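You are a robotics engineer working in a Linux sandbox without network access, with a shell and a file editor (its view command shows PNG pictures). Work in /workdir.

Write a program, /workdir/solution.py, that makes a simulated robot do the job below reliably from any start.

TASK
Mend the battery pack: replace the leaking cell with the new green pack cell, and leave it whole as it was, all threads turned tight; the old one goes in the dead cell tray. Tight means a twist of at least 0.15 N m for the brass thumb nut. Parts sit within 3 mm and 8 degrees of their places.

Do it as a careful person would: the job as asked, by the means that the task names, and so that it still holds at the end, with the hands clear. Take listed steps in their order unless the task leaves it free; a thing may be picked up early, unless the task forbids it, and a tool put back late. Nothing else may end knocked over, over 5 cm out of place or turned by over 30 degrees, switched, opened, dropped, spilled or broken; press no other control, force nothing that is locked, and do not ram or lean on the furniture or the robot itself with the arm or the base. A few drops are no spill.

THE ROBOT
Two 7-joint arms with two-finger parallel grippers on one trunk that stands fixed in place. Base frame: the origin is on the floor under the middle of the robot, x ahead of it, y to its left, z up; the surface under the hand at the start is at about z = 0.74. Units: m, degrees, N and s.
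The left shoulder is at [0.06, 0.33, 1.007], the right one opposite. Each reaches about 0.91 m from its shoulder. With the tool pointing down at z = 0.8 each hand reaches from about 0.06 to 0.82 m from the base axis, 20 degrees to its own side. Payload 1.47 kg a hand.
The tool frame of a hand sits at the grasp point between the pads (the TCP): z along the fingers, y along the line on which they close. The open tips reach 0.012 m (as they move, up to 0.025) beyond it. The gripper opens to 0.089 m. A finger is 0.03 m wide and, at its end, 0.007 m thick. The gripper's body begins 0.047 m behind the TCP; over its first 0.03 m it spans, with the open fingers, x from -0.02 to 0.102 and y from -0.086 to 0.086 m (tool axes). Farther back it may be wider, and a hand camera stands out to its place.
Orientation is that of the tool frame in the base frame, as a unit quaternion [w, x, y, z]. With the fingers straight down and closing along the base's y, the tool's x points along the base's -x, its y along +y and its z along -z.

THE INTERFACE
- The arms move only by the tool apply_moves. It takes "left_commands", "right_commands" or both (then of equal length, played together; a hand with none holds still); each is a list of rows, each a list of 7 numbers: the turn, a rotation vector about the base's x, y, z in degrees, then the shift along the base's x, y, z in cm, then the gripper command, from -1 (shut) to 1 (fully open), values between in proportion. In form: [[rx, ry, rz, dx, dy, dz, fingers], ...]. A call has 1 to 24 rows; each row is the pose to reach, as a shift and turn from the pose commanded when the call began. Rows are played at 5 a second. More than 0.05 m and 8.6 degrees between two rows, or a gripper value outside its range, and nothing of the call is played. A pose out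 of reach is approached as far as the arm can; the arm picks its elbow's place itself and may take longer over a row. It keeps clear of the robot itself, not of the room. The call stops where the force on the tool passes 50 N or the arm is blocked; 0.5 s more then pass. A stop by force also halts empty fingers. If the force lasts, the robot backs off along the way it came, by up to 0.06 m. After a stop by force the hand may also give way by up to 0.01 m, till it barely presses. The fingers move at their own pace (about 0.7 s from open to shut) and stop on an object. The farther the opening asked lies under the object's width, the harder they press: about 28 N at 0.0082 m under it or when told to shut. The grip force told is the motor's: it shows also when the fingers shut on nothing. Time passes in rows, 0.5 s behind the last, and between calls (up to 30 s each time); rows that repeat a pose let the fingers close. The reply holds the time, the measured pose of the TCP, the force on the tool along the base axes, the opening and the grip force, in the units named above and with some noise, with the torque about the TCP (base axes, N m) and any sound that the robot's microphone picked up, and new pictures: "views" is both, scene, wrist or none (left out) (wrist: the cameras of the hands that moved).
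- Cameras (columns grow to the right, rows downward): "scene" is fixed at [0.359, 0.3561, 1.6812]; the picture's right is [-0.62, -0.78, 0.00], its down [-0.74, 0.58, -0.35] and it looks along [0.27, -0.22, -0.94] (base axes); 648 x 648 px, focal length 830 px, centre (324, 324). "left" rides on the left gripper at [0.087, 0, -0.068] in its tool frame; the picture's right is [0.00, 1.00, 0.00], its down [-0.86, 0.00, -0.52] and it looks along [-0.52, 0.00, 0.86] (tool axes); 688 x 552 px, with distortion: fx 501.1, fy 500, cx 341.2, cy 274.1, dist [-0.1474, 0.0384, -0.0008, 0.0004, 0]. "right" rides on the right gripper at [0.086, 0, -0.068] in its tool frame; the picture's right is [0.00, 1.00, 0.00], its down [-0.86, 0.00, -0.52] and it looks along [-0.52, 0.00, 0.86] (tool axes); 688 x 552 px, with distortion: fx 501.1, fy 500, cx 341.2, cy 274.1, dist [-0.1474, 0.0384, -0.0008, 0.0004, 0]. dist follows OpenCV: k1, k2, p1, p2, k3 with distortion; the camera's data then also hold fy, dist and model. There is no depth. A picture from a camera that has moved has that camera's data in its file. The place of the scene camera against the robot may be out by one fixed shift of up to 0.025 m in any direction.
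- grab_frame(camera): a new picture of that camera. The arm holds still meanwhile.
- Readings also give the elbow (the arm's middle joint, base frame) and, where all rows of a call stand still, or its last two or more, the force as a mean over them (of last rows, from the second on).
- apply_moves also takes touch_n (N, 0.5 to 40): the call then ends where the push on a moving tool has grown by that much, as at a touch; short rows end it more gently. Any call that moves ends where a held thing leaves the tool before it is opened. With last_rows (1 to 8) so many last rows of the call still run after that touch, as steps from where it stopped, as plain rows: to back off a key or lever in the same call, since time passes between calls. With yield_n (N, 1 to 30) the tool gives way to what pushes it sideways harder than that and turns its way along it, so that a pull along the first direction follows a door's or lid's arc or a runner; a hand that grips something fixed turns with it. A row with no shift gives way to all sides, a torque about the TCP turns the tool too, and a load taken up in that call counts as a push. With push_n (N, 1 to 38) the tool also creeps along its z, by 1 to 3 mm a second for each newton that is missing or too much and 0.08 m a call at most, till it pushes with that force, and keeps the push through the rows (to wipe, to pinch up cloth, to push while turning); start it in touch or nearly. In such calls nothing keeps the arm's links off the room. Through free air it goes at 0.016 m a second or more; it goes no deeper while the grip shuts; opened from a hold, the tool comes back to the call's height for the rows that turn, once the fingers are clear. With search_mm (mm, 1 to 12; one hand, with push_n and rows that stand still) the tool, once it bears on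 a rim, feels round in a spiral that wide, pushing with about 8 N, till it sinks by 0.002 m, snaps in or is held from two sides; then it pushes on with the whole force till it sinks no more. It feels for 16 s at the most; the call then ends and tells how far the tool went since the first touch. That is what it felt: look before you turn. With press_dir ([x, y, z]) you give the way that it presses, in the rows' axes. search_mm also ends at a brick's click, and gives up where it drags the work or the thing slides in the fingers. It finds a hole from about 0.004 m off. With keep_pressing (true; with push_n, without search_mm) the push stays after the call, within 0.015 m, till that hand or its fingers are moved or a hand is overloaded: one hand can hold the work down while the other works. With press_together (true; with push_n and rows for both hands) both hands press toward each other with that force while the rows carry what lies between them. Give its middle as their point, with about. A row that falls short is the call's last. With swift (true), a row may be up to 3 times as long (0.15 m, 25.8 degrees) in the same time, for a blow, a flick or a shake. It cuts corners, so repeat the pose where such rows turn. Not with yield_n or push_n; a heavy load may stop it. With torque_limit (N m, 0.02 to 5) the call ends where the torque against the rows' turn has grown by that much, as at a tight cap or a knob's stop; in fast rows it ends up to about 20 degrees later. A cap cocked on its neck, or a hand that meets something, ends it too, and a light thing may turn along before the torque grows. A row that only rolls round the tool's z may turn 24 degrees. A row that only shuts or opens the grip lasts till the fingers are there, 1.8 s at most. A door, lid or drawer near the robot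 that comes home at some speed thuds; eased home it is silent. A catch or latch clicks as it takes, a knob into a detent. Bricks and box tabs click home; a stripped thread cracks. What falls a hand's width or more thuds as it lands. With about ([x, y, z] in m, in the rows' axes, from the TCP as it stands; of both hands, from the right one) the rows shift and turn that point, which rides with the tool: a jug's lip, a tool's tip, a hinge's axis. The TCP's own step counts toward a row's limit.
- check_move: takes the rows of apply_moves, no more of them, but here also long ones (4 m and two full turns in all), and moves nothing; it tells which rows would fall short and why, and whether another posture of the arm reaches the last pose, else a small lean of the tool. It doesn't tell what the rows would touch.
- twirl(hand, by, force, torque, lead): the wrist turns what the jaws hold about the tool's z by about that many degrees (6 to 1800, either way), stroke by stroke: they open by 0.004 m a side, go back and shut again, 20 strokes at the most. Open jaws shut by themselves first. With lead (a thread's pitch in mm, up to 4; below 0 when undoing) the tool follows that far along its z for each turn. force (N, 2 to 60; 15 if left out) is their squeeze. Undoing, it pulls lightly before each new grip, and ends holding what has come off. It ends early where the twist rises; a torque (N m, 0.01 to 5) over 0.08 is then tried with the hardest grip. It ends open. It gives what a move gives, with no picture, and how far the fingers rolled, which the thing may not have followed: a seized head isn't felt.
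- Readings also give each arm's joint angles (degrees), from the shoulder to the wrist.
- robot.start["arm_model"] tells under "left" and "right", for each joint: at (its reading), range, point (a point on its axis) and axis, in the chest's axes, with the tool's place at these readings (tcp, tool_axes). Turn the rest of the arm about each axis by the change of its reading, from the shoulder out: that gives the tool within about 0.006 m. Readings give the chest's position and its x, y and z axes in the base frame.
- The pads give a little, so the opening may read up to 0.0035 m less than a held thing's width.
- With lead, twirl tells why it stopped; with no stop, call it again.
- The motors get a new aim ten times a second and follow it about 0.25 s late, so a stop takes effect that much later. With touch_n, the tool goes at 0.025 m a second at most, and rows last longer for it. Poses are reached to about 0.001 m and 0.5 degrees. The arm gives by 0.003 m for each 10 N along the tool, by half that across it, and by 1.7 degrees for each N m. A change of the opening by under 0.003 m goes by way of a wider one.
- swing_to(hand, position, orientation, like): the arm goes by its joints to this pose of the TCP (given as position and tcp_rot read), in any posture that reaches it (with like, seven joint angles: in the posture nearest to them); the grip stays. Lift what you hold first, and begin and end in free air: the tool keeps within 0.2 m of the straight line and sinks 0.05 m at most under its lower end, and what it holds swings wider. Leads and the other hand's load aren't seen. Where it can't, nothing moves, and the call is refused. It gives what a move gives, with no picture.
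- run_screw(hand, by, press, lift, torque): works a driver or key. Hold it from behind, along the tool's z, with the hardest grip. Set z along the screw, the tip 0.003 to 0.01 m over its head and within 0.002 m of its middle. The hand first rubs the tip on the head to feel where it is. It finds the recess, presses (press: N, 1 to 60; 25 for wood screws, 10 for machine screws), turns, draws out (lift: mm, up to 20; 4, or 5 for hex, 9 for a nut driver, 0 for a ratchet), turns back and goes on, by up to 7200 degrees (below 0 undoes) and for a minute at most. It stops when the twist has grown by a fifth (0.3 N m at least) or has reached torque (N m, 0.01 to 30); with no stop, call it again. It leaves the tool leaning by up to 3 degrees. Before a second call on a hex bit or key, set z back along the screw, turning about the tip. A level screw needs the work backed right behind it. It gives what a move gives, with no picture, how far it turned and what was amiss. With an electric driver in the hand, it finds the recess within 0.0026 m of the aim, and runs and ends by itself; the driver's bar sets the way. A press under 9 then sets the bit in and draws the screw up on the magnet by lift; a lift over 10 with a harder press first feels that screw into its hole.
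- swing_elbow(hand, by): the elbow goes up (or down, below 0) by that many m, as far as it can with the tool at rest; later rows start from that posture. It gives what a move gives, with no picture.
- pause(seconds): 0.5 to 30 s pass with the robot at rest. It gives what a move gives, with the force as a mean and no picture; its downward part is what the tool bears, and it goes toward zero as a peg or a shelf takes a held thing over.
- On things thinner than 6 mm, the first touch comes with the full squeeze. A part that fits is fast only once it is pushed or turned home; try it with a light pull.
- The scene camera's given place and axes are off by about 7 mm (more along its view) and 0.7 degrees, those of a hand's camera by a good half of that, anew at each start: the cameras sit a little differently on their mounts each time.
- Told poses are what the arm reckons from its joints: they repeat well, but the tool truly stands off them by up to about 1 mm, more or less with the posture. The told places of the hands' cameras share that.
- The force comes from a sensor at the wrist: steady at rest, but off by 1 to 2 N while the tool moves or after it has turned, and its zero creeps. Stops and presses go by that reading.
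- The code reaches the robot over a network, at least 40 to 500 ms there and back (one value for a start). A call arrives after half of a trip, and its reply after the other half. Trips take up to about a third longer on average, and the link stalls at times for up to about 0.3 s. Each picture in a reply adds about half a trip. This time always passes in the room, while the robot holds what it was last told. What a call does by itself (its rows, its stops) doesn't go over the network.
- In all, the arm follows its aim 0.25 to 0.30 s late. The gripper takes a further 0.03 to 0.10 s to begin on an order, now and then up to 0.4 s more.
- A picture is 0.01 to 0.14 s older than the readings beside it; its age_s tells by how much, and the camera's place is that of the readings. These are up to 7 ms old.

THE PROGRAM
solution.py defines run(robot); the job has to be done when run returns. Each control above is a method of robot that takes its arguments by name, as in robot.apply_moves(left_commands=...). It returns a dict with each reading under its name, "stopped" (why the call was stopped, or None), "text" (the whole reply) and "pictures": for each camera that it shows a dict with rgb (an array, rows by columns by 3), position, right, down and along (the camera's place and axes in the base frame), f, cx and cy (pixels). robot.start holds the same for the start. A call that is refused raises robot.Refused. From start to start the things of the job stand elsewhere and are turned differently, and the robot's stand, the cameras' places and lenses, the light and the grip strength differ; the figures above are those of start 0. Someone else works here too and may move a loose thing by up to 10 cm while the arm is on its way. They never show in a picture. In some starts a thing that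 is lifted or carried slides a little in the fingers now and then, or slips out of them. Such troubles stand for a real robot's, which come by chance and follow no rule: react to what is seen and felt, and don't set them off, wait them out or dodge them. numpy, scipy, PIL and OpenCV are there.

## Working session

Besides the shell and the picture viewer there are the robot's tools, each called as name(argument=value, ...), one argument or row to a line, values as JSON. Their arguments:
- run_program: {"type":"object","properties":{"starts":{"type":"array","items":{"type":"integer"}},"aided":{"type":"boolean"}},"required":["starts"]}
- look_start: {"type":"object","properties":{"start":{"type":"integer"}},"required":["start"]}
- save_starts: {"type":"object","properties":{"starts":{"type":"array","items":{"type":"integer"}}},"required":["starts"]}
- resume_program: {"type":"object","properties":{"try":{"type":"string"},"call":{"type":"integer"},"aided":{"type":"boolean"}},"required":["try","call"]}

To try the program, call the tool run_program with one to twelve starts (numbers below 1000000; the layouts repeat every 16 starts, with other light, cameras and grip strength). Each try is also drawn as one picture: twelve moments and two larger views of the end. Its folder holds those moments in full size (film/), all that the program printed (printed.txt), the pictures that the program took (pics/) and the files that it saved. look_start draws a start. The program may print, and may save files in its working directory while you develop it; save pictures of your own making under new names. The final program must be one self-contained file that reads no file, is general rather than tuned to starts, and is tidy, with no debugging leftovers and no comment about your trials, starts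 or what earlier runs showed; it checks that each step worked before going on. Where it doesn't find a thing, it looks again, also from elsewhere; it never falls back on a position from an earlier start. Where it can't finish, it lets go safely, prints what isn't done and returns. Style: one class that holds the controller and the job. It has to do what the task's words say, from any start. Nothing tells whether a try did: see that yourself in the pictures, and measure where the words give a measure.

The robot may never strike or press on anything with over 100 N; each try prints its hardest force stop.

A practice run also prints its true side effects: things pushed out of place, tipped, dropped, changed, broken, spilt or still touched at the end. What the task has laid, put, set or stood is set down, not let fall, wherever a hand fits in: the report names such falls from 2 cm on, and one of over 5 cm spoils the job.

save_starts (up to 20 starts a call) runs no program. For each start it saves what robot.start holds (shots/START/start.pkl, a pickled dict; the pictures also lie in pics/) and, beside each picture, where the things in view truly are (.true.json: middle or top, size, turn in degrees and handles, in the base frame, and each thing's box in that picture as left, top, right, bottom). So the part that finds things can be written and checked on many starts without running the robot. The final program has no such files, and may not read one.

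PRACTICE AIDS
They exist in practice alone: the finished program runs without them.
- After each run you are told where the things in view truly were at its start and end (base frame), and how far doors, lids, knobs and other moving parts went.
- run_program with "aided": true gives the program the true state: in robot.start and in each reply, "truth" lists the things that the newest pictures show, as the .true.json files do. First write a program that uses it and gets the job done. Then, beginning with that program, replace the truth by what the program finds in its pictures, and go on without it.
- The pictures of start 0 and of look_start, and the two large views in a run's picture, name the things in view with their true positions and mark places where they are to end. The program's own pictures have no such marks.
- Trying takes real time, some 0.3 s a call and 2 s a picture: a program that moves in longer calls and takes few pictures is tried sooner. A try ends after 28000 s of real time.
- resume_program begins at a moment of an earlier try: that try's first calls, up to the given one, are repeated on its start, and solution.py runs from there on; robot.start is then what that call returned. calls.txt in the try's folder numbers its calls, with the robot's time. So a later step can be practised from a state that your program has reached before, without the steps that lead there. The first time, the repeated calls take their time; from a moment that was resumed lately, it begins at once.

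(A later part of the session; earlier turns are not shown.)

View /workdir/tmp/v.png

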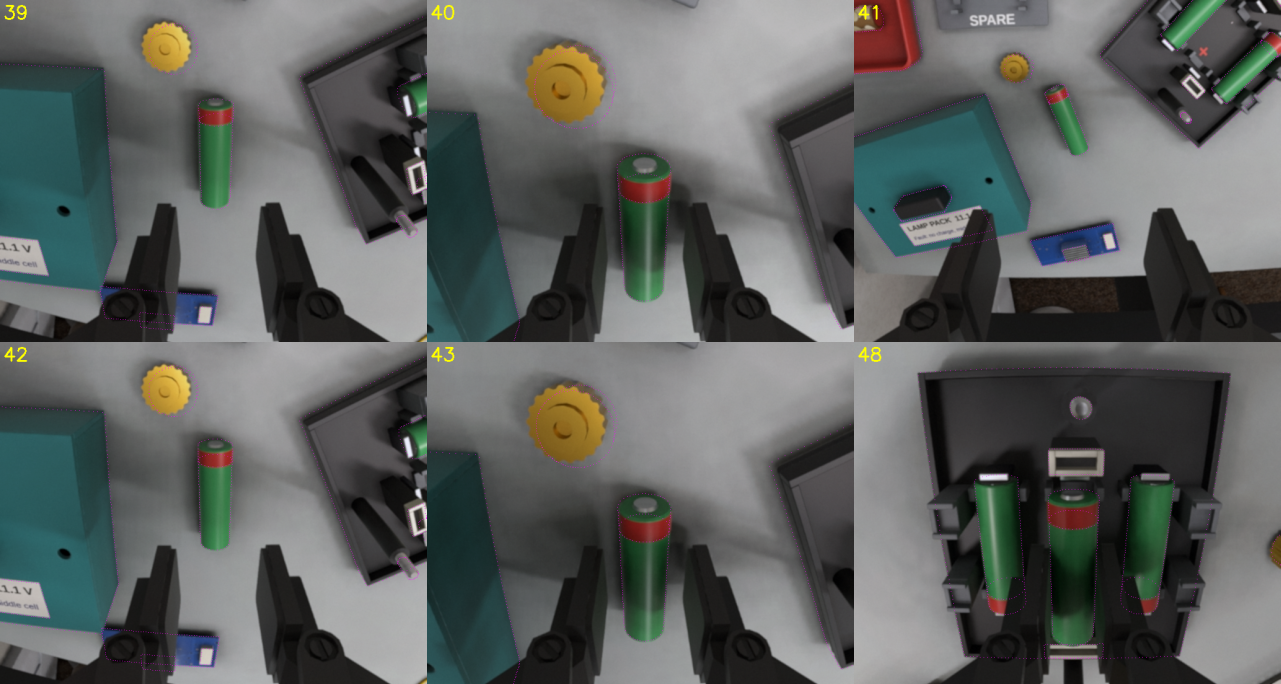

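```bash
cd /workdir && wc -l src/*.py && cat src/a_head.py src/b_move.py
```

```text
  208 src/a_head.py
  162 src/b_move.py
  210 src/c_see.py
   76 src/d_map.py
  161 src/e_plan.py
  458 src/f_job.py
    2 src/z_run.py
 1277 total
"""Mends the battery pack: takes it apart, changes the leaking cell and builds it up again.

The left hand does the work and its camera does the seeing; the right hand holds the pack
down while clipped parts are pulled out. Things are found by colour and measured by laying
the outlines of their shapes on the edges in a picture.

Lengths are in metres, angles in degrees, poses are 4 x 4 matrices. A thing's origin is the
middle of its underside. A hand's pose sits at the TCP, with z from the fingertips to the
wrist, y along the line on which the fingers close and the camera towards -x.
"""
from functools import partial
from itertools import product
from types import SimpleNamespace

import cv2
import numpy as np
from numpy.linalg import inv, norm
from scipy.spatial import cKDTree
from scipy.spatial.transform import Rotation


def frame(x=0.0, y=0.0, z=0.0, yaw=0.0, pitch=0.0, roll=0.0):
    pose = np.eye(4)
    pose[:3, :3] = Rotation.from_euler('ZYX', [yaw, pitch, roll], degrees=True).as_matrix()
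    pose[:3, 3] = x, y, z
    return pose


def figures(pose, least_yaw=-180):
    """The six arguments of frame that give the pose."""
    yaw, pitch, roll = Rotation.from_matrix(pose[:3, :3]).as_euler('ZYX', degrees=True)
    return np.array([*pose[:3, 3], (yaw - least_yaw) % 360 + least_yaw, pitch, roll])


def raised(pose, rise):
    return frame(z=rise) @ pose


def placed(pose, points):
    return points @ pose[:3, :3].T + pose[:3, 3]


def apart(first, second):
    return norm(first[:3, 3] - second[:3, 3])


def box(half_x, half_y, low, high, x=0.0, y=0.0):
    return np.array(list(product((x - half_x, x + half_x), (y - half_y, y + half_y), (low, high))))


def post(radius, low, high, x=0.0, y=0.0):
    turn = np.linspace(0, 2 * np.pi, 24, endpoint=False)
    return np.array([[x + radius * np.cos(a), y + radius * np.sin(a), z]
                     for a in turn for z in (low, high)])


def rod(radius, start, end, y=0.0, low=0.0):
    return post(radius, start, end, y, low + radius)[:, [2, 0, 1]]


def rounded(half_x, half_y, low, high, radius):
    corners = product((radius - half_x, half_x - radius), (radius - half_y, half_y - radius))
    return np.vstack([post(radius, low, high, x, y) for x, y in corners])


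def lattice(solids):
    """Points that fill the bounding boxes of the solids, closer together in small ones."""
    points = []
    for solid in solids:
        low, high = solid.min(0), solid.max(0)
        counts = np.clip(np.ceil((high - low) / 0.012) + 1, 2, (7, 7, 3)).astype(int)
        points += product(*map(np.linspace, low, high, counts))
    return np.array(points)


# The robot.
FULL_OPENING = 0.0888
FINGERTIP = 0.0247
TOOL_TO_HAND = np.diag([-1.0, 1.0, -1.0])
LEAST_YAW = {'left': -345, 'right': -305}
WORKING_YAWS = np.arange(-300, -29, 15)
LEFT_POSTURE = [85, 25, -65, 93, 18, 58, 12]
SHOULDERS = {'left': np.array([0.06, 0.33, 1.007]), 'right': np.array([0.06, -0.33, 1.007])}
WRIST_HEIGHT, WRIST_OFFSET, ARM_LENGTH = 0.2467, 0.076, 0.632
RIGHT_REST = frame(0.42, -0.36, 1.06, -100)
LOOKOUTS = [frame(0.62, 0.08, 1.07, -180, 22), frame(0.74, 0.22, 1.07, -180, 27),
            frame(0.62, 0.33, 1.07, -180, 25), frame(0.53, 0.35, 1.06, -90, 35),
            frame(0.53, 0.14, 1.07, -90, 20), frame(0.43, 0.12, 1.06, -45, 15),
            frame(0.42, 0.33, 1.06, -25, 15)]

# The map of the table: its corner, cell size, cell counts and the step between its levels.
MAP_CORNER, MAP_CELL, MAP_SHAPE = np.array([0.1, -0.3]), 0.002, (450, 525)
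LEVEL_STEP, LEVELS = 0.005, 64
INSTRUMENT_HEIGHT, LEAFLET_HEIGHT, LEAFLET_SLOPE = 0.13, 0.27, 2.75

# For each colour: the mix of red, green and blue that shows its edges, its range of hues
# and its least saturation.
COLOURS = {
    'dark': ((-0.33, -0.33, -0.33), None, None),
    'light': ((0.33, 0.33, 0.33), None, None),
    'red': ((1, -0.5, -0.5), (-20, 12), 0.45),
    'orange': ((1, 0, -1), (13, 33), 0.5),
    'brown': ((1, 0, -1), (13, 60), 0.15),
    'brass': ((1, 0, -0.7), (30, 66), 0.2),
    'green': ((-0.5, 1, -0.5), (95, 160), 0.25),
    'teal': ((-1, 0.5, 0.5), (165, 200), 0.3),
    'blue': ((-1, 0, 1), (205, 250), 0.25),
}

# How far a fit may shift and turn a thing: x, y, z, yaw, pitch and roll in its own axes.
STANDING = (0.005, 0.005, 0, 3, 0, 0)
LYING = (0.005, 0.005, 0.0005, 3, 1, 0)
IN_HAND = (0.004, 0.0003, 0.002, 0.3, 3, 0.3)
ON_MOUNT = (0.004, 0.004, 0.004, 0.5, 0.5, 0.5)

# The things. A shape is a list of convex solids, each with the colour of its outline or
# None. grip is the TCP's height over the underside, entry the height over its place at
# which a part can first touch the pack, and force what it takes to push it home.
STUD, SLOTS, CELL_RADIUS = 0.064, (-0.0332, 0.0, 0.0332), 0.0092
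PACK_FLOOR, PACK_TOP, TRAY_FLOOR = 0.006, 0.082, 0.004
THREAD_PITCH, THREAD_LENGTH, TIGHT = 0.0008, 0.005, 0.22
BASE = dict(slack=STANDING, shape=[
    (box(0.077, 0.064, 0, 0.016), 'dark'),
    (box(0.074, 0.061, 0, 0), None),
    *[(box(0.002, 0.005, 0, 0.027, x, y), None) for x, y in product((-0.035, 0.035), SLOTS)],
    *[(box(0.008, 0.007, 0, 0.036, x, y), None)
      for x, y in product((-0.0192, 0.0192), (-0.052, 0.052))],
    (box(0.0045, 0.0137, 0.0411, 0.0411, 0.0443), 'light'),
    (box(0.0045, 0.0096, 0.0411, 0.0411, -0.0443), 'light'),
    *[(post(0.005, 0, 0.059, x), None) for x in (-STUD, STUD)],
    *[(post(0.0025, 0.062, 0.072, x), 'red') for x in (-STUD, STUD)]])
TRAY = dict(slack=STANDING, shape=[
    (rounded(0.06, 0.0425, 0, 0.025, 0.012), 'red'),
    (rounded(0.055, 0.0375, 0, TRAY_FLOOR, 0.008), None)])
NUT = dict(slack=STANDING, clipped=False, shape=[
    (post(0.0116, 0.004, 0.0151), 'brass'),
    (post(0.0116, 0.0152, 0.0152), 'brass'),
    (post(0.006, 0, 0.004), None)],
    width=0.0236, opening=0.036, grip=0.028, entry=0.011, force=2.5)
COVER = dict(slack=STANDING, clipped=False, shape=[
    (box(0.077, 0.064, 0, 0.046), 'teal'),
    (box(0.0452, 0.0151, 0.0461, 0.0461, 0, -0.0381), 'light'),
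    (rounded(0.0238, 0.0078, 0.046, 0.065, 0.003), 'dark')],
    width=0.016, opening=0.036, grip=0.0735, entry=0.016, force=5)
BOARD = dict(slack=LYING, clipped=True, shape=[
    (box(0.0491, 0.022, 0.0064, 0.008), 'blue'),
    (box(0.005, 0.0121, 0.0116, 0.0116, 0.0404), 'light'),
    (box(0.0142, 0.0112, 0.0207, 0.0207), 'light')],
    width=0.022, opening=0.034, grip=0.035, entry=0.006, force=16)
BAR = dict(slack=LYING, clipped=True, shape=[(box(0.0566, 0.005, 0, 0.01), 'orange')],
           width=0.01, opening=0.017, grip=0.0286, entry=0.006, force=12)
CELL = dict(slack=LYING, clipped=True, shape=[
    (rod(CELL_RADIUS, -0.0323, 0.0226), 'green'),
    (rod(CELL_RADIUS + 0.0001, 0.0226, 0.0315), 'red')],
    width=0.0184, opening=0.0225, grip=0.0313, entry=0.016, force=15)
LEAKING_CELL = dict(CELL, shape=[(CELL['shape'][0][0], 'brown'), CELL['shape'][1]])


def hand_solids(opening):
    """Boxes around a hand: the layers of its two fingers, its body, wrist and camera."""
    layers = [(0, 0.01, 0.007, 0.015), (0.01, 0.035, 0.013, 0.015), (0.035, 0.048, 0.022, 0.018),
              (0.048, 0.072, 0.034, 0.02), (0.072, 0.115, 0.043, 0.02)]
    solids = [box(half_x, thick / 2, low, high, 0, side * (opening + thick) / 2)
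              for (low, high, thick, half_x), side in product(layers, (-1, 1))]
    solids += [box(0.02, 0.035, 0.072, 0.115), box(0.038, 0.05, 0.115, 0.2),
               box(0.042, 0.045, 0.2, 0.3), box(0.0475, 0.025, 0.072, 0.14, -0.0675)]
    return [solid - (0, 0, FINGERTIP) for solid in solids]


def new_thing(name, kind, home=None):
    """place is a thing's pose in what it is on: the 'table', the 'pack' or the 'hand'."""
    return SimpleNamespace(**kind, name=name, colour=kind['shape'][0][1], home=home, place=home,
                           on=None if home is None else 'pack', lost=False)


def obstacle(solids, place):
    return SimpleNamespace(shape=[(solid, None) for solid in solids], place=place, on='table')


class PackMender:
    """The controller and the job. A step that goes wrong raises RuntimeError and is tried again."""

    def __init__(self, robot):
        self.robot = robot
        self.reading = dict(robot.start)
        self.opening = {'left': FULL_OPENING, 'right': FULL_OPENING}
        self.attempt = 0
        self.table = 0.74
        self.wall = SHOULDERS['left'][1] + 0.13
        self.arm = robot.start['arm_model']['left']
        self.mount = np.eye(4)
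        self.white = np.ones(3)
        self.ground = np.zeros(MAP_SHAPE, bool)
        self.room = np.zeros(MAP_SHAPE, np.float32)
        self.held = None
        self.right_hand = None
        self.drawn = np.zeros(2)
        self.base = new_thing('pack', BASE)
        self.tray = new_thing('dead cell tray', TRAY)
        self.new_cell = new_thing('new cell', CELL)
        self.old_cell = new_thing('leaking cell', LEAKING_CELL)
        self.good_cells = [new_thing('cell', CELL) for _ in range(2)]
        self.bars = [new_thing('clamp bar', BAR, frame(x, 0, 0.0306, 90)) for x in (-0.0192, 0.0192)]
        self.board = new_thing('board', BOARD, frame(z=0.036))
        self.cover = new_thing('cover', COVER, frame(z=0.016))
        self.nuts = [new_thing('thumb nut', NUT, frame(x, 0, 0.062)) for x in (-STUD, STUD)]
        self.things = [self.base, self.tray, self.new_cell, self.old_cell, *self.good_cells,
                       *self.bars, self.board, self.cover, *self.nuts]
    # Moving

    def call(self, control, **arguments):
        reply = getattr(self.robot, control)(**arguments)
        self.reading.update(reply)
        return reply

    def hand(self, side='left'):
        w, x, y, z = self.reading[f'{side}_tcp_rot']
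        pose = frame(*self.reading[f'{side}_position'])
        pose[:3, :3] = Rotation.from_quat([x, y, z, w]).as_matrix() @ TOOL_TO_HAND
        return pose

    def yaw(self, pose):
        return figures(pose, LEAST_YAW['left'])[3]

    def rows(self, steps, side='left'):
        """Command rows from steps of a turn and a shift."""
        fingers = self.opening[side] / FULL_OPENING * 2 - 1
        return [[*map(float, turn), *(100 * float(v) for v in shift), fingers]
                for turn, shift in steps]

    def steps_to(self, poses, side='left'):
        start, turn, steps = self.hand(side), np.zeros(3), []
        for pose in poses:
            short = Rotation.from_matrix(pose[:3, :3] @ start[:3, :3].T).as_rotvec(degrees=True)
            long = short * (1 - 360 / max(norm(short), 1e-6))
            turn = short if norm(short - turn) <= norm(long - turn) else long
            steps.append((turn, pose[:3, 3] - start[:3, 3]))
        return steps

    def between(self, start, goal, step=0.03, side='left'):
        """Poses from start to goal that turn the wrist the way its joint allows."""
        first, last = figures(start, LEAST_YAW[side]), figures(goal, LEAST_YAW[side])
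        count = max(norm((last - first)[:3]) / step, norm((last - first)[3:]) / 7, 1)
        return [frame(*row) for row in np.linspace(first, last, int(np.ceil(count)) + 1)[1:]]

    def play(self, steps, side='left', **options):
        """Plays the steps; tells whether a touch that was asked for ended them."""
        reply = self.call('apply_moves', **{f'{side}_commands': self.rows(steps, side)}, **options)
        if self.held and self.reading['left_grip_width'] < self.held.width - 0.005:
            thing = self.held
            self.leave(thing, None)
            thing.lost = True
            raise RuntimeError(f'the {thing.name} slipped out of the fingers')
        if reply['stopped'] and 'asked' not in reply['stopped']:
            raise RuntimeError(reply['stopped'])
        return bool(reply['stopped'])

    def linkage(self, angles):
        """The places and axes of the left arm's joints at these angles."""
        pose, places, axes = frame(*self.reading['chest position']), [], []
        for point, axis, turn in zip(self.arm['point'], self.arm['axis'], angles - self.arm['at']):
            pose = pose @ frame(*point)
            places.append(pose[:3, 3].copy())
            axes.append(pose[:3, :3] @ axis)
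            pose[:3, :3] = Rotation.from_rotvec(turn * axes[-1], degrees=True).as_matrix() @ pose[:3, :3]
            pose = pose @ inv(frame(*point))
        return np.array(places), np.array(axes)

    def elbows(self, poses):
        """How far the left elbow will be swung inward at each pose, and the radius of its swing.

        The arm gets from pose to pose by the least turns of its joints, so the elbow wanders.
        """
        angles, swings = np.array(self.reading['left_joint angles'], float), []
        for pose, after in zip(poses, [*poses[1:], poses[-1]]):
            places, axes = self.linkage(angles)
            line = (places[5] - places[0]) / norm(places[5] - places[0])
            inward = np.cross(line, (0, 0, 1))
            side, up = np.array([inward, np.cross(inward, line)]) @ (places[3] - places[0])
            swings.append((np.degrees(np.arctan2(side, up)), np.hypot(side, up)))
            turn = Rotation.from_matrix(after[:3, :3] @ pose[:3, :3].T).as_rotvec()
            effects = np.hstack([np.cross(axes, pose[:3, 3] - places), axes])
            angles += np.degrees(np.r_[(after - pose)[:3, 3], turn] @ np.linalg.pinv(effects, 0.003))
        return np.transpose(swings)

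    def tuck(self, path):
        """Swings the left elbow in so far that the arm stays off the wall on a path.

        Gives as much of the path as that swing serves for.
        """
        for _ in range(3):
            poses = np.array([self.hand(), *path])
            swings, radii = self.elbows(poses)
            wrists = poses[:, 1, 3] + WRIST_HEIGHT * poses[:, 1, 2]
            spare = swings - np.interp(self.wall - wrists, (0.08, 0.16), (48, 14))
            count = max(np.sum(np.maximum.accumulate(spare) - np.minimum.accumulate(spare) < 36), 2)
            path, least = path[:count - 1], spare[:count].min()
            if swings[0] < 0 or 0 < least < 20:
                break
            now, wanted = np.radians([swings[0], min(swings[0] + 8 - least, 75)])
            self.call('swing_elbow', hand='left', by=float(radii[0] * (np.cos(wanted) - np.cos(now))))
        return path

    def eased(self, pose):
        """The pose, leaning toward the shoulder if the left arm is too short for it otherwise."""
        axis = np.cross((0, 0, 1), SHOULDERS['left'] - pose[:3, 3])
        leans = Rotation.from_rotvec(np.outer(range(35), axis / norm(axis)), degrees=True)
        poses = np.tile(pose, (len(leans), 1, 1))
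        poses[:, :3, :3] = leans.as_matrix() @ pose[:3, :3]
        return poses[np.argmax(np.minimum(self.reach(poses), -0.003))]

    def move(self, goal, side='left', step=0.03, **options):
        """Goes straight to goal; tells whether a touch that was asked for ended the move."""
        goal = self.eased(goal) if side == 'left' else goal
        for _ in range(8):
            path = self.between(self.hand(side), goal, step, side)[:24]
            if side == 'left' and norm(goal - self.hand()) > 0.1:
                path = self.tuck(path)
            if self.play(self.steps_to(path + [path[-1]] * (len(path) < 24), side), side, **options):
                return True
            miss = figures(inv(goal) @ self.hand(side))
            if norm(miss[:3]) < 0.004 and norm(miss[3:]) < 3:
                return False
        raise RuntimeError(f'the {side} hand fell short of its goal')

    def can_reach(self, **goals):
        """Whether the left and the right hand can get to these goals together."""
        commands = {}
        for side, goal in goals.items():
            first, last = (figures(pose, LEAST_YAW[side]) for pose in (self.hand(side), goal))
            path = [frame(*row) for row in np.linspace(first, last, 5)[1:]]
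            commands[f'{side}_commands'] = self.rows(self.steps_to(path, side), side)
        return 'every row is in reach' in self.call('check_move', **commands)['text']

    def settle(self, goal):
        for _ in range(3):
            miss = figures(inv(goal) @ self.hand())
            if norm(miss[:3]) < 0.0008 and norm(miss[3:]) < 0.6:
                break
            self.move(goal)

    def creep(self, goal, side='left'):
        """Goes slowly to goal; tells whether something stayed in the way."""
        return all(self.move(goal, side, step=0.005, touch_n=2.5) for _ in range(2))

    def approach(self, goal):
        if self.creep(goal):
            raise RuntimeError('something is in the way of the hand')
        self.settle(goal)

    def feel(self, rise, force, side='left'):
        """Goes straight up or down until the force has grown so much; tells whether it did."""
        count = int(np.clip(np.ceil(abs(rise) / 0.0012), 1, 24))
        steps = [((0, 0, 0), (0, 0, rise * k / count)) for k in range(1, count + 1)]
        return self.play(steps, side, touch_n=force)

    def roll(self, angle, rise=0.0, pace=22.5):
        """Turns the upright left hand on the spot, anticlockwise from above."""
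        count = int(np.ceil(max(abs(angle) / pace, 1)))
        self.play([((0, 0, angle * k / count), (0, 0, rise * k / count)) for k in range(1, count + 1)])

    def fingers(self, opening, side='left'):
        if opening != self.opening[side]:
            self.opening[side] = opening
            self.play([((0, 0, 0), (0, 0, 0))] * 2, side)

    def load(self):
        """The weight that the left hand bears."""
        return -self.call('pause', seconds=0.5)['left_mean force'][2]
```

```bash
cd /workdir && cat src/c_see.py src/d_map.py
```

```text
    # Where things are

    def pose(self, thing):
        if thing.on == 'pack':
            return self.base.place @ thing.place
        return self.hand() @ thing.place if thing.on == 'hand' else thing.place

    def leave(self, thing, on):
        """Notes that a thing now rests, where it is, on the table, the pack or who knows what."""
        pose = self.pose(thing)
        thing.on, thing.place = on, inv(self.base.place) @ pose if on == 'pack' else pose
        if thing is self.held:
            self.held = None

    def group(self, thing):
        """The thing and all that moves with it."""
        return [thing] + [part for part in self.things if thing is self.base and part.on == 'pack']

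    def solids(self, things):
        return [(placed(self.pose(thing), solid), colour)
                for thing in things if thing.on for solid, colour in thing.shape]

    def others(self, things):
        everything = self.things + [self.right_hand] * bool(self.right_hand)
        return [other for other in everything if not any(other is thing for thing in things)]

    # Seeing

    def snap(self):
        picture = self.call('grab_frame', camera='left')['pictures']['left']
        camera = frame(*picture['position'])
        axes = np.transpose([picture['right'], picture['down'], picture['along']])
        camera[:3, :3] = Rotation.from_matrix(axes).as_matrix()
        fingers = [placed(self.hand(), solid)
                   for solid in hand_solids(self.reading['left_grip_width'])[:8]]
        return SimpleNamespace(
            rgb=picture['rgb'].astype(np.float32), camera=camera, fingers=fingers, mixes={},
            focus=np.array([picture['f'], picture.get('fy', picture['f'])]),
            centre=np.array([picture['cx'], picture['cy']]),
            dist=np.array(picture.get('dist', np.zeros(5))))

    def project(self, view, points, mount=None):
        camera = view.camera @ (self.mount if mount is None else mount)
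        local = (points - camera[:3, 3]) @ camera[:3, :3]
        x, y = np.moveaxis(local[..., :2] / np.maximum(local[..., 2:], 0.005), -1, 0)
        square = np.minimum(x * x + y * y, 1.5)
        k1, k2, p1, p2, k3 = view.dist
        scale = 1 + square * (k1 + square * (k2 + square * k3))
        x_near, y_near = np.clip(x, -1.2, 1.2), np.clip(y, -1.2, 1.2)
        cross = 2 * x_near * y_near
        bent = [x * scale + p1 * cross + p2 * (square + 2 * x_near ** 2),
                y * scale + p2 * cross + p1 * (square + 2 * y_near ** 2)]
        return np.stack(bent, -1) * view.focus + view.centre

    def on_level(self, view, pixels, height):
        """The places at that height over the table which the pixels show."""
        camera = view.camera @ self.mount
        flat = (np.reshape(pixels, (-1, 1, 2)) - view.centre) / view.focus
        flat = cv2.undistortPoints(flat, np.eye(3), view.dist)[:, 0]
        rays = np.c_[flat, np.ones(len(flat))] @ camera[:3, :3].T
        drop = self.table + height - camera[2, 3]
        return camera[:2, 3] + rays[:, :2] * drop / np.minimum(rays[:, 2:], -0.05)

    def outline(self, view, solid):
        """Points about four pixels apart on a solid's silhouette, and its direction there."""
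        camera = view.camera @ self.mount
        local = (solid - camera[:3, 3]) @ camera[:3, :3]
        flat = local[:, :2] / np.maximum(local[:, 2:], 0.005) * view.focus
        hull = cv2.convexHull(flat.astype(np.float32), returnPoints=False).ravel()
        ahead = np.roll(hull, -1)
        counts = np.clip(norm(flat[ahead] - flat[hull], axis=1) // 4, 1, 60).astype(int)
        sides = np.repeat(solid[ahead] - solid[hull], counts, 0)
        shares = np.concatenate([(np.arange(count) + 0.5) / count for count in counts])
        return np.repeat(solid[hull], counts, 0) + sides * shares[:, None], sides

    def paint(self, mask, pixels, rim=0):
        polygon = [np.round(np.clip(pixels, -9999, 9999)).astype(np.int32)]
        cv2.fillPoly(mask, polygon, 1)
        if rim:
            cv2.polylines(mask, polygon, True, 1, 2 * rim)

    def covered(self, view, solids, rim=0):
        """The mask of the pixels that the solids take up."""
        mask = np.zeros(view.rgb.shape[:2], np.uint8)
        for solid in solids:
            self.paint(mask, self.project(view, self.outline(view, solid)[0]), rim)
        return mask > 0

    def tinted(self, view, colour):
        """The mask of the pixels that have this colour."""
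        if 'hsv' not in view.mixes:
            even = cv2.GaussianBlur(view.rgb * self.white.astype(np.float32), (0, 0), 1)
            view.mixes['hsv'] = cv2.split(cv2.cvtColor(even, cv2.COLOR_RGB2HSV))
        hue, saturation, value = view.mixes['hsv']
        if colour == 'dark':
            return value < 85
        _, (low, high), least = COLOURS[colour]
        return ((hue - low) % 360 < high - low) & (saturation > least) & (value > 25)

    def edges(self, view, shape, front, reach):
        """Looks across the unhidden outline of a shape for the edges of its colours.

        Gives for each point of the outline: the point, the outward direction in the picture,
        the pixel of the edge, whether there is one and whether the point can be seen.
        """
        hidden = self.covered(view, view.fingers, 7).astype(np.uint8)
        own, size = np.zeros_like(hidden), np.array(hidden.shape[::-1])
        layers = [(*part, own) for part in shape] + [(solid, None, hidden) for solid in front]
        marks = []
        for solid, colour, mask in sorted(layers, key=lambda layer: -layer[0][:, 2].max()):
            points, sides = self.outline(view, solid)
            pixels = self.project(view, points)
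            if colour:
                along = self.project(view, points + 1e-3 * sides) - pixels
                out = along[:, ::-1] * (1, -1) / (norm(along, axis=1, keepdims=True) + 1e-12)
                column, row = np.clip(pixels, 0, size - 1).astype(int).T
                inside = np.all((pixels > 3) & (pixels < size - 4), 1)
                offset, found = self.steepest(view, colour, pixels, out, reach)
                mark = (points, out, pixels + out * offset[:, None], found,
                        inside & (hidden[row, column] == 0))
                marks.append([entry[own[row, column] == 0] for entry in mark])
            self.paint(mask, pixels, 2)
        return [np.concatenate(column) for column in zip(*marks)]

    def steepest(self, view, colour, pixels, out, reach):
        """How far out from each pixel the colour falls off most, and whether it clearly does."""
        if colour not in view.mixes:
            mix = view.rgb @ (COLOURS[colour][0] * self.white).astype(np.float32)
            view.mixes[colour] = cv2.GaussianBlur(mix, (0, 0), 0.8)
        offsets = np.arange(-reach - 2, reach + 3)
        grid = (pixels[:, None] + out[:, None] * offsets[:, None]).astype(np.float32)
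        line = cv2.remap(view.mixes[colour], grid, None, cv2.INTER_LINEAR,
                         borderMode=cv2.BORDER_REPLICATE)
        fall = (line[:, :-2] - line[:, 2:]) / 2
        best = np.argmax(fall[:, 1:-1], 1) + 1
        before, peak, after = (fall[np.arange(len(fall)), best + k] for k in (-1, 0, 1))
        fine = np.clip((before - after) / np.minimum(2 * (before - 2 * peak + after), -1e-6), -1, 1)
        return best - 1 - reach + fine, (peak > 4) & (peak >= before) & (peak >= after)

    def fit(self, things, views, slack, start=None, mount_slack=(0,) * 6, reaches=(16, 8, 4, 3)):
        """Shifts a rigid group of things until its outlines lie on the edges in the views.

        Gives the first thing's pose, the share of the visible outline that lies on an edge and
        the share of the outline that is visible. With mount_slack it also corrects the camera.
        """
        first = things[0]
        start = self.pose(first) if start is None else start
        shape = [(placed(np.eye(4) if thing is first else thing.place, solid), colour)
                 for thing in things for solid, colour in thing.shape]
        front = [solid for solid, _ in self.solids(self.others(things))]
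        mount, scale = self.mount, np.r_[slack, mount_slack]
        state, nudges = np.zeros(12), 1e-3 * np.eye(12)[scale > 0]

        def poses(state):
            return start @ frame(*(state * scale)[:6]), mount @ frame(*(state * scale)[6:])

        def misses(state):
            pose, camera = poses(state)
            return np.concatenate([
                ((self.project(view, placed(pose, points), camera) - edge) * out).sum(1)
                for view, (points, out, edge) in zip(views, marks)])

        for reach in reaches:
            pose, self.mount = poses(state)
            marks, visible = [], []
            for view in views:
                points, out, edge, found, seen = self.edges(
                    view, [(placed(pose, solid), colour) for solid, colour in shape], front, reach)
                used = found & seen
                marks.append((placed(inv(pose), points[used]), out[used], edge[used]))
                visible += list(seen)
            for soft in (reach, reach / 3, max(reach / 8, 0.6)):
                miss = misses(state)
                slope = np.array([misses(state + nudge) - miss for nudge in nudges]) * 1e3
                weighted = slope / (1 + (miss / soft) ** 2)
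                state[scale > 0] -= np.linalg.solve(weighted @ slope.T + 4 * np.eye(len(slope)),
                                                    weighted @ miss + 4 * state[scale > 0])
        pose, self.mount = poses(state)
        support = np.sum(abs(misses(state)) < 1.5) / max(np.sum(visible), 25)
        return SimpleNamespace(pose=pose, support=support, seen=np.mean(visible))

    def guesses(self, thing, view):
        """Poses in which the thing could lie, from patches of its colour and size."""
        shell = self.cover if thing is self.base and self.cover.on == 'pack' else thing
        same = [solid for solid, colour in self.solids(self.others(self.group(thing)))
                if colour == shell.colour]
        mask = self.tinted(view, shell.colour) & ~self.covered(view, same + view.fingers, 4)
        mask = cv2.morphologyEx(mask.astype(np.uint8), cv2.MORPH_CLOSE, np.ones((5, 5)))
        body = shell.shape[0][0] if shell is thing else placed(shell.place, shell.shape[0][0])
        size, middle = np.ptp(body, axis=0), (body.min(0) + body.max(0)) / 2
        wanted = np.sort(size[:2])
        for contour in cv2.findContours(mask, cv2.RETR_EXTERNAL, cv2.CHAIN_APPROX_NONE)[0]:
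            places = self.on_level(view, contour, middle[2]).astype(np.float32)
            centre, sides, angle = cv2.minAreaRect(places)
            if np.all((np.sort(sides) > 0.65 * wanted) & (np.sort(sides) < 1.3 * wanted + size[2])):
                angle += 90 * (sides[0] < sides[1])
                for turn in (0, 180) if wanted[1] > 1.3 * wanted[0] else (0, 90, 180, 270):
                    yield frame(*centre, self.table, angle + turn) @ frame(-middle[0])

    def find(self, thing, views, least=0.55):
        """Looks for a loose thing anywhere on the table in the views; tells whether it is there."""
        inland = self.distances(self.ground)
        fits = [self.fit(self.group(thing), [view], thing.slack, guess)
                for view in views for guess in self.guesses(thing, view)
                if inland[self.cell_of(guess[:3, 3])] < thing.shape[0][0][:, 1].max() + 0.015]
        fits = [fit for fit in fits if fit.support > least and fit.seen > 0.5]
        if fits:
            thing.on, thing.lost = 'table', False
            thing.place = max(fits, key=lambda fit: fit.support * (1 + fit.seen)).pose
        return bool(fits)
    # The map

    def cell_of(self, points):
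        index = np.floor((points[..., :2] - MAP_CORNER) / MAP_CELL).astype(int)
        return tuple(np.moveaxis(np.clip(index, 0, np.array(MAP_SHAPE) - 1), -1, 0))

    def distances(self, mask):
        """How far each cell of the map is from the mask."""
        return cv2.distanceTransform((~mask).astype(np.uint8), cv2.DIST_L2, 3) * MAP_CELL

    def balance(self, views):
        """Sets the gains that make the table a medium grey."""
        pixels = np.vstack([cv2.blur(view.rgb, (7, 7))[::7, ::7].reshape(-1, 3) for view in views])
        pixels = pixels[(pixels.min(1) > 0.7 * pixels.max(1)) & (pixels.mean(1) > 60)]
        tint = np.median(pixels / pixels[:, 1:2], 0)
        self.white = 150 / np.median(pixels[:, 1]) / tint

    def bare(self, view):
        """The mask of the pixels that show the bare table."""
        even = view.rgb * self.white.astype(np.float32)
        red, green, blue = cv2.split(np.log(cv2.GaussianBlur(even, (0, 0), 2.5) + 6))
        sharp = cv2.GaussianBlur(even[..., 1], (0, 0), 1.2)
        rough = cv2.morphologyEx(sharp, cv2.MORPH_GRADIENT, np.ones((3, 3))) > 0.14 * sharp
        grey = (abs(red - blue) < 0.04) & (abs(red + blue - 2 * green) < 0.06)
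        mask = (grey & (sharp > 70) & (sharp < 240) & ~rough).astype(np.uint8)
        mask = cv2.morphologyEx(mask, cv2.MORPH_OPEN, np.ones((9, 9)))
        _, labels, stats, _ = cv2.connectedComponentsWithStats(mask)
        large = (stats[:, cv2.CC_STAT_AREA] > 12000)[labels] & (mask > 0)
        return cv2.erode(large.astype(np.uint8), np.ones((5, 5))) > 0

    def carve(self, views):
        """Maps the bare table, and how high all else can be, from the sight lines to the table."""
        rows, columns = np.mgrid[1:MAP_SHAPE[0]:3, 1:MAP_SHAPE[1]:3]
        places = MAP_CORNER + (np.dstack([rows, columns]) + 0.5) * MAP_CELL
        room = np.ones(rows.shape, np.float32)
        for view in views:
            bare = self.bare(view).astype(np.uint8)
            for height in np.arange(0, min(0.25, view.camera[2, 3] - self.table - 0.05), 0.01):
                points = np.dstack([places, np.full(rows.shape, self.table + height)])
                pixels = self.project(view, points).astype(np.float32)
                free = cv2.remap(bare, pixels, None, cv2.INTER_NEAREST) > 0
                room[free] = np.minimum(room[free], height)
        ground = cv2.morphologyEx((room == 0).astype(np.uint8), cv2.MORPH_OPEN, np.ones((2, 2)))
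        labels = cv2.connectedComponents(ground)[1]
        ground = (ground > 0) & (labels == np.argmax(np.bincount(labels.ravel(), ground.ravel())))
        columns = np.flatnonzero(ground.sum(0) > 5)
        if not len(columns):
            raise RuntimeError('the table is not to be seen')
        self.wall = MAP_CORNER[1] + 3 * MAP_CELL * (columns[-1] + 1)
        for column in columns:
            room[:np.argmax(ground[:, column]), column] = 0
        # Left of the table is a wall. Elsewhere only the leaflet, which leans back, is taller
        # than the instruments.
        room[:, :columns[0]] = INSTRUMENT_HEIGHT
        slope = room.copy()
        for row in range(1, len(room)):
            slope[row] = np.minimum(slope[row], slope[row - 1] + 3 * MAP_CELL * LEAFLET_SLOPE)
        limit = np.clip(slope, INSTRUMENT_HEIGHT, LEAFLET_HEIGHT)
        room[:, :columns[-1] + 1] = np.minimum(room, limit)[:, :columns[-1] + 1]
        self.ground, self.room = (np.kron(coarse, np.ones((3, 3), coarse.dtype))
                                  for coarse in (ground, room))
        taken = self.distances(self.relief(self.things) > 0)
        self.ground |= taken == 0
        self.room[taken < 0.012] = 0

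    def relief(self, things):
        """The heights of the things' tops, as a map."""
        heights = np.zeros(MAP_SHAPE, np.float32)
        for thing in things:
            layer = np.zeros(MAP_SHAPE, np.float32)
            for solid, _ in self.solids([thing]):
                hull = cv2.convexHull(np.transpose(self.cell_of(solid)[::-1]).astype(np.int32))
                cv2.fillConvexPoly(layer, hull, float(solid[:, 2].max() - self.table))
            heights = np.maximum(heights, layer)
        return heights
```

```bash
cd /workdir && cat src/e_plan.py
```

```text
    # Planning

    def field(self, things):
        """For each level over the map, how far it is to the things or to anything else there."""
        heights = np.maximum(self.room, self.relief(things))
        levels = [self.distances(heights > 0)]
        for level in range(1, LEVELS):
            levels.append(np.minimum(self.distances(heights > level * LEVEL_STEP),
                                     levels[-1] + 0.8 * LEVEL_STEP))
        return np.array(levels)

    def clearance(self, field, poses, points):
        """How far the points stay clear at each pose; below zero the more of them run in."""
        results = [np.zeros(0)]
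        for chunk in np.array_split(np.reshape(poses, (-1, 4, 4)), len(poses) // 400 + 1):
            world = chunk[:, None, :3, 3] + points @ chunk[:, :3, :3].transpose(0, 2, 1)
            level = np.clip((world[..., 2] - self.table) // LEVEL_STEP, 0, len(field) - 1)
            gaps = field[(level.astype(int), *self.cell_of(world))]
            results.append(gaps.min(1) - 0.2 * (gaps == 0).mean(1))
        return np.concatenate(results)

    def reach(self, poses, side='left'):
        """How much farther the arm could stretch at each pose."""
        axis = poses[:, :3, 2]
        gap = SHOULDERS[side] - poses[:, :3, 3] - WRIST_HEIGHT * axis
        across = norm(np.cross(gap, axis), axis=1) - WRIST_OFFSET
        return ARM_LENGTH - np.hypot(across, (gap * axis).sum(1))

    def merit(self, field, poses, points, enough=0.015):
        """Rates poses of the left hand by their clearance, reach, lean and the wrist's ease."""
        poses = np.array(poses)
        yaw = np.degrees(np.arctan2(poses[:, 1, 0], poses[:, 0, 0]))
        yaw = (yaw - LEAST_YAW['left']) % 360 + LEAST_YAW['left']
        strain = abs(yaw - np.clip(yaw, WORKING_YAWS[0], WORKING_YAWS[-1]))
        wrist = self.wall - 0.065 - poses[:, 1, 3] - WRIST_HEIGHT * poses[:, 1, 2]
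        spare = np.min([self.clearance(field, poses, points), self.reach(poses), wrist], 0)
        return np.minimum(spare, enough) - 4e-4 * strain - 0.01 * norm(poses[:, :2, 2], axis=1)

    def body(self, opening, load=None):
        """Points of the hand, and of a thing with the given pose in it."""
        points = [lattice(hand_solids(opening))]
        if load:
            thing, place = load
            points.append(placed(place, lattice([solid for solid, _ in thing.shape])))
        return np.vstack(points)

    def choose(self, poses, merits):
        """The best pose that the left hand can get to, passing over those of earlier attempts."""
        order = np.argsort(-merits)[:12]
        good = np.sum(merits[order] >= min(merits.max() - 0.004, 0.004))
        for index in np.roll(order, -(self.attempt // 2 % good)):
            if self.can_reach(left=poses[index]):
                return poses[index]
        return poses[order[0]]

    def travel(self, goal):
        """Takes the left hand up, over and down to goal by a short way that is clear."""
        start = self.hand()
        if norm((goal - start)[:2, 3]) < 0.006 and norm((goal - start)[:3, :3]) < 0.1:
            self.move(goal)
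            return
        field = self.field(self.others([self.held]))
        points = self.body(self.reading['left_grip_width'], self.held and (self.held, self.held.place))
        routes = []
        for height in (0.07, 0.11, 0.15, 0.2, 0.26, 0.33):
            first, last = (raised(pose, max(self.table + height - pose[2, 3], 0))
                           for pose in (start, goal))
            middle = (first + last)[:3, 3] / 2
            for spot in (None, first[:3, 3], last[:3, 3], middle, (0.48, 0.22, middle[2])):
                turning = [] if spot is None else [frame(*spot, *figures(pose)[3:])
                                                   for pose in (first, last)]
                stops = [first, *turning, last]
                path = np.array([pose for leg in zip(stops, stops[1:])
                                 for pose in self.between(*leg, step=0.02)])
                spare = min(self.clearance(field, path, points).min(), self.reach(path).min() + 0.01)
                cost = 2e-5 * len(path) + 0.003 * height
                routes.append((min(spare, 0.02) - cost, stops))
        for stop in max(routes, key=lambda route: route[0])[1] + [goal]:
            if norm(stop - self.hand()) > 0.015:
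                self.move(stop)

    def viewpoint(self, place, height, yaws=WORKING_YAWS):
        """A clear pose of the left hand, that high over the table, with the place in view."""
        poses = [frame(*place[:2, 3], self.table + height, yaw, lean) @ frame(0.05 - 0.35 * height)
                 for yaw in yaws for lean in (0, 20)]
        turns = np.array([abs(self.yaw(pose) - self.yaw(self.hand())) for pose in poses])
        merits = self.merit(self.field(self.others([self.held])), poses, self.body(0.04), 0.03)
        return poses[np.argmax(merits - 1e-5 * turns)]

    def grasp(self, thing, fitting=False):
        """The hand's pose on a thing, in the thing's axes; with fitting, good for its place too."""
        yaws = range(0, 360, 30) if thing.colour == 'brass' else (0, 180)
        leans = (0, -10, 10, -20, 20) if thing.on == 'table' and thing.width == CELL['width'] else (0,)
        grasps = np.array([frame(0, 0, thing.grip - FINGERTIP, yaw, lean) @ frame(z=FINGERTIP)
                           for yaw, lean in product(yaws, leans)])
        poses, points = self.pose(thing) @ grasps, self.body(thing.opening)
        ignored = self.group(self.base if thing.on == 'pack' else thing)
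        merits = self.merit(self.field(self.others(ignored)), poses, points)
        if fitting:
            around = self.field(self.others([thing, *self.group(self.base)]))
            merits += self.merit(around, self.base.place @ thing.home @ grasps, points)
        turns = np.array([abs(self.yaw(pose) - self.yaw(self.hand())) for pose in poses])
        return inv(self.pose(thing)) @ self.choose(poses, merits - 2e-6 * turns)

    def stances(self):
        """Poses of the right hand with its fingertips in a corner of the open pack, best first."""
        corners = [(x * sign_x, y * sign_y, PACK_FLOOR) for x, y, sign_x, sign_y
                   in product((0.05, 0.056), (0.031, 0.038), (-1, 1), (-1, 1))]
        poses = np.array([
            frame(*tip, azimuth + 180 - 90 * side, 0, lean * side) @ frame(z=FINGERTIP)
            for tip, azimuth, lean, side in product(
                placed(self.base.place, np.array(corners)), range(-180, -74, 15), (35, 42, 50), (1, -1))])
        lids = [thing for thing in (self.cover, *self.nuts) if thing.on == 'pack']
        field, points = self.field(self.others([*lids, self.right_hand])), self.body(0)
        high = points[points[:, 2] > 0.02]
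        tips = self.clearance(field, poses, points)
        rest = np.minimum(*(self.clearance(field, poses @ frame(z=back), high) for back in (0, 0.07)))
        left = cKDTree(np.vstack([
            placed(self.base.place @ part.home @ frame(z=part.grip), lattice(hand_solids(part.opening)[:-1]))
            for part in (self.board, *self.bars)]))
        merits = (2 * np.minimum(tips, 0.004) + np.minimum(rest, 0.012)
                  + np.minimum(self.reach(poses, 'right'), 0.02) - 0.006 * poses[:, 1, 2])
        best = np.argsort(-merits)[:200]
        gaps = np.array([left.query(placed(poses[index], high[::3]))[0].min() for index in best])
        return poses[best[np.argsort(-merits[best] - 0.3 * np.minimum(gaps, 0.04))]]

    def parking(self, thing):
        """Poses of the hand that set the thing down on free table, and their merits."""
        things = self.others([thing]) + [obstacle([box(0.055, 0.04, 0, 0.04)], self.pose(self.new_cell))]
        if self.old_cell.on in (None, 'pack') and not self.right_hand:
            things.append(obstacle(hand_solids(0), self.stances()[0]))
        if self.cover.on == 'pack' and thing is not self.cover and self.new_cell.on != 'pack':
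            poses, merits = self.parking(self.cover)
            things.append(obstacle([box(0.085, 0.072, 0, 0.07)], poses[np.argmax(merits)]))
        in_hand = thing.place if thing is self.held else frame(z=-thing.grip)
        footprint = lattice([thing.shape[0][0] * (1, 1, 0)])
        free = self.distances(~self.ground | (self.relief(things) > 0))
        places = MAP_CORNER + MAP_CELL * (5 * np.argwhere(free[::5, ::5] > footprint[:, 1].max()) + 0.5)
        places = places[(places[:, 0] > 0.3) & (places[:, 1] > self.base.place[1, 3] - 0.2)]
        spots = np.repeat([frame(z=self.table, yaw=yaw) for yaw in range(0, 360, 15)], len(places), 0)
        spots[:, :2, 3] = np.tile(places, (24, 1))
        offset = spots[:, :2, 3] - self.base.place[:2, 3]
        bother = 0.03 * norm(offset, axis=1) + 0.03 * np.maximum(-offset[:, 1], 0)
        margins = np.minimum(self.clearance(free[None], spots, footprint), 0.02) - bother
        best = np.argsort(-margins)[:1500]
        poses = spots[best] @ inv(in_hand)
        merits = self.merit(self.field(things), poses, self.body(thing.opening + 0.01), 0.02)
        turns = abs(np.array([self.yaw(pose) for pose in poses]) - self.yaw(self.hand()))
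        return poses, merits + margins[best] - 5e-6 * turns

    def sweep(self, nut):
        """The widest range of yaws through which the hand can turn on a nut."""
        centre = (self.base.place @ nut.home @ frame(z=nut.grip))[:3, 3]
        merits = self.merit(self.field(self.others([nut, *self.group(self.base)])),
                            [frame(*centre, yaw) for yaw in WORKING_YAWS], self.body(nut.opening))
        clear = merits >= min(0.008, np.median(merits))
        runs = np.split(WORKING_YAWS[clear], np.flatnonzero(np.diff(np.flatnonzero(clear)) > 1) + 1)
        widest = max(runs, key=len)
        if len(widest) < 4:
            raise RuntimeError('there is no room to turn the thumb nut')
        return float(widest[0]), float(widest[-1])
```

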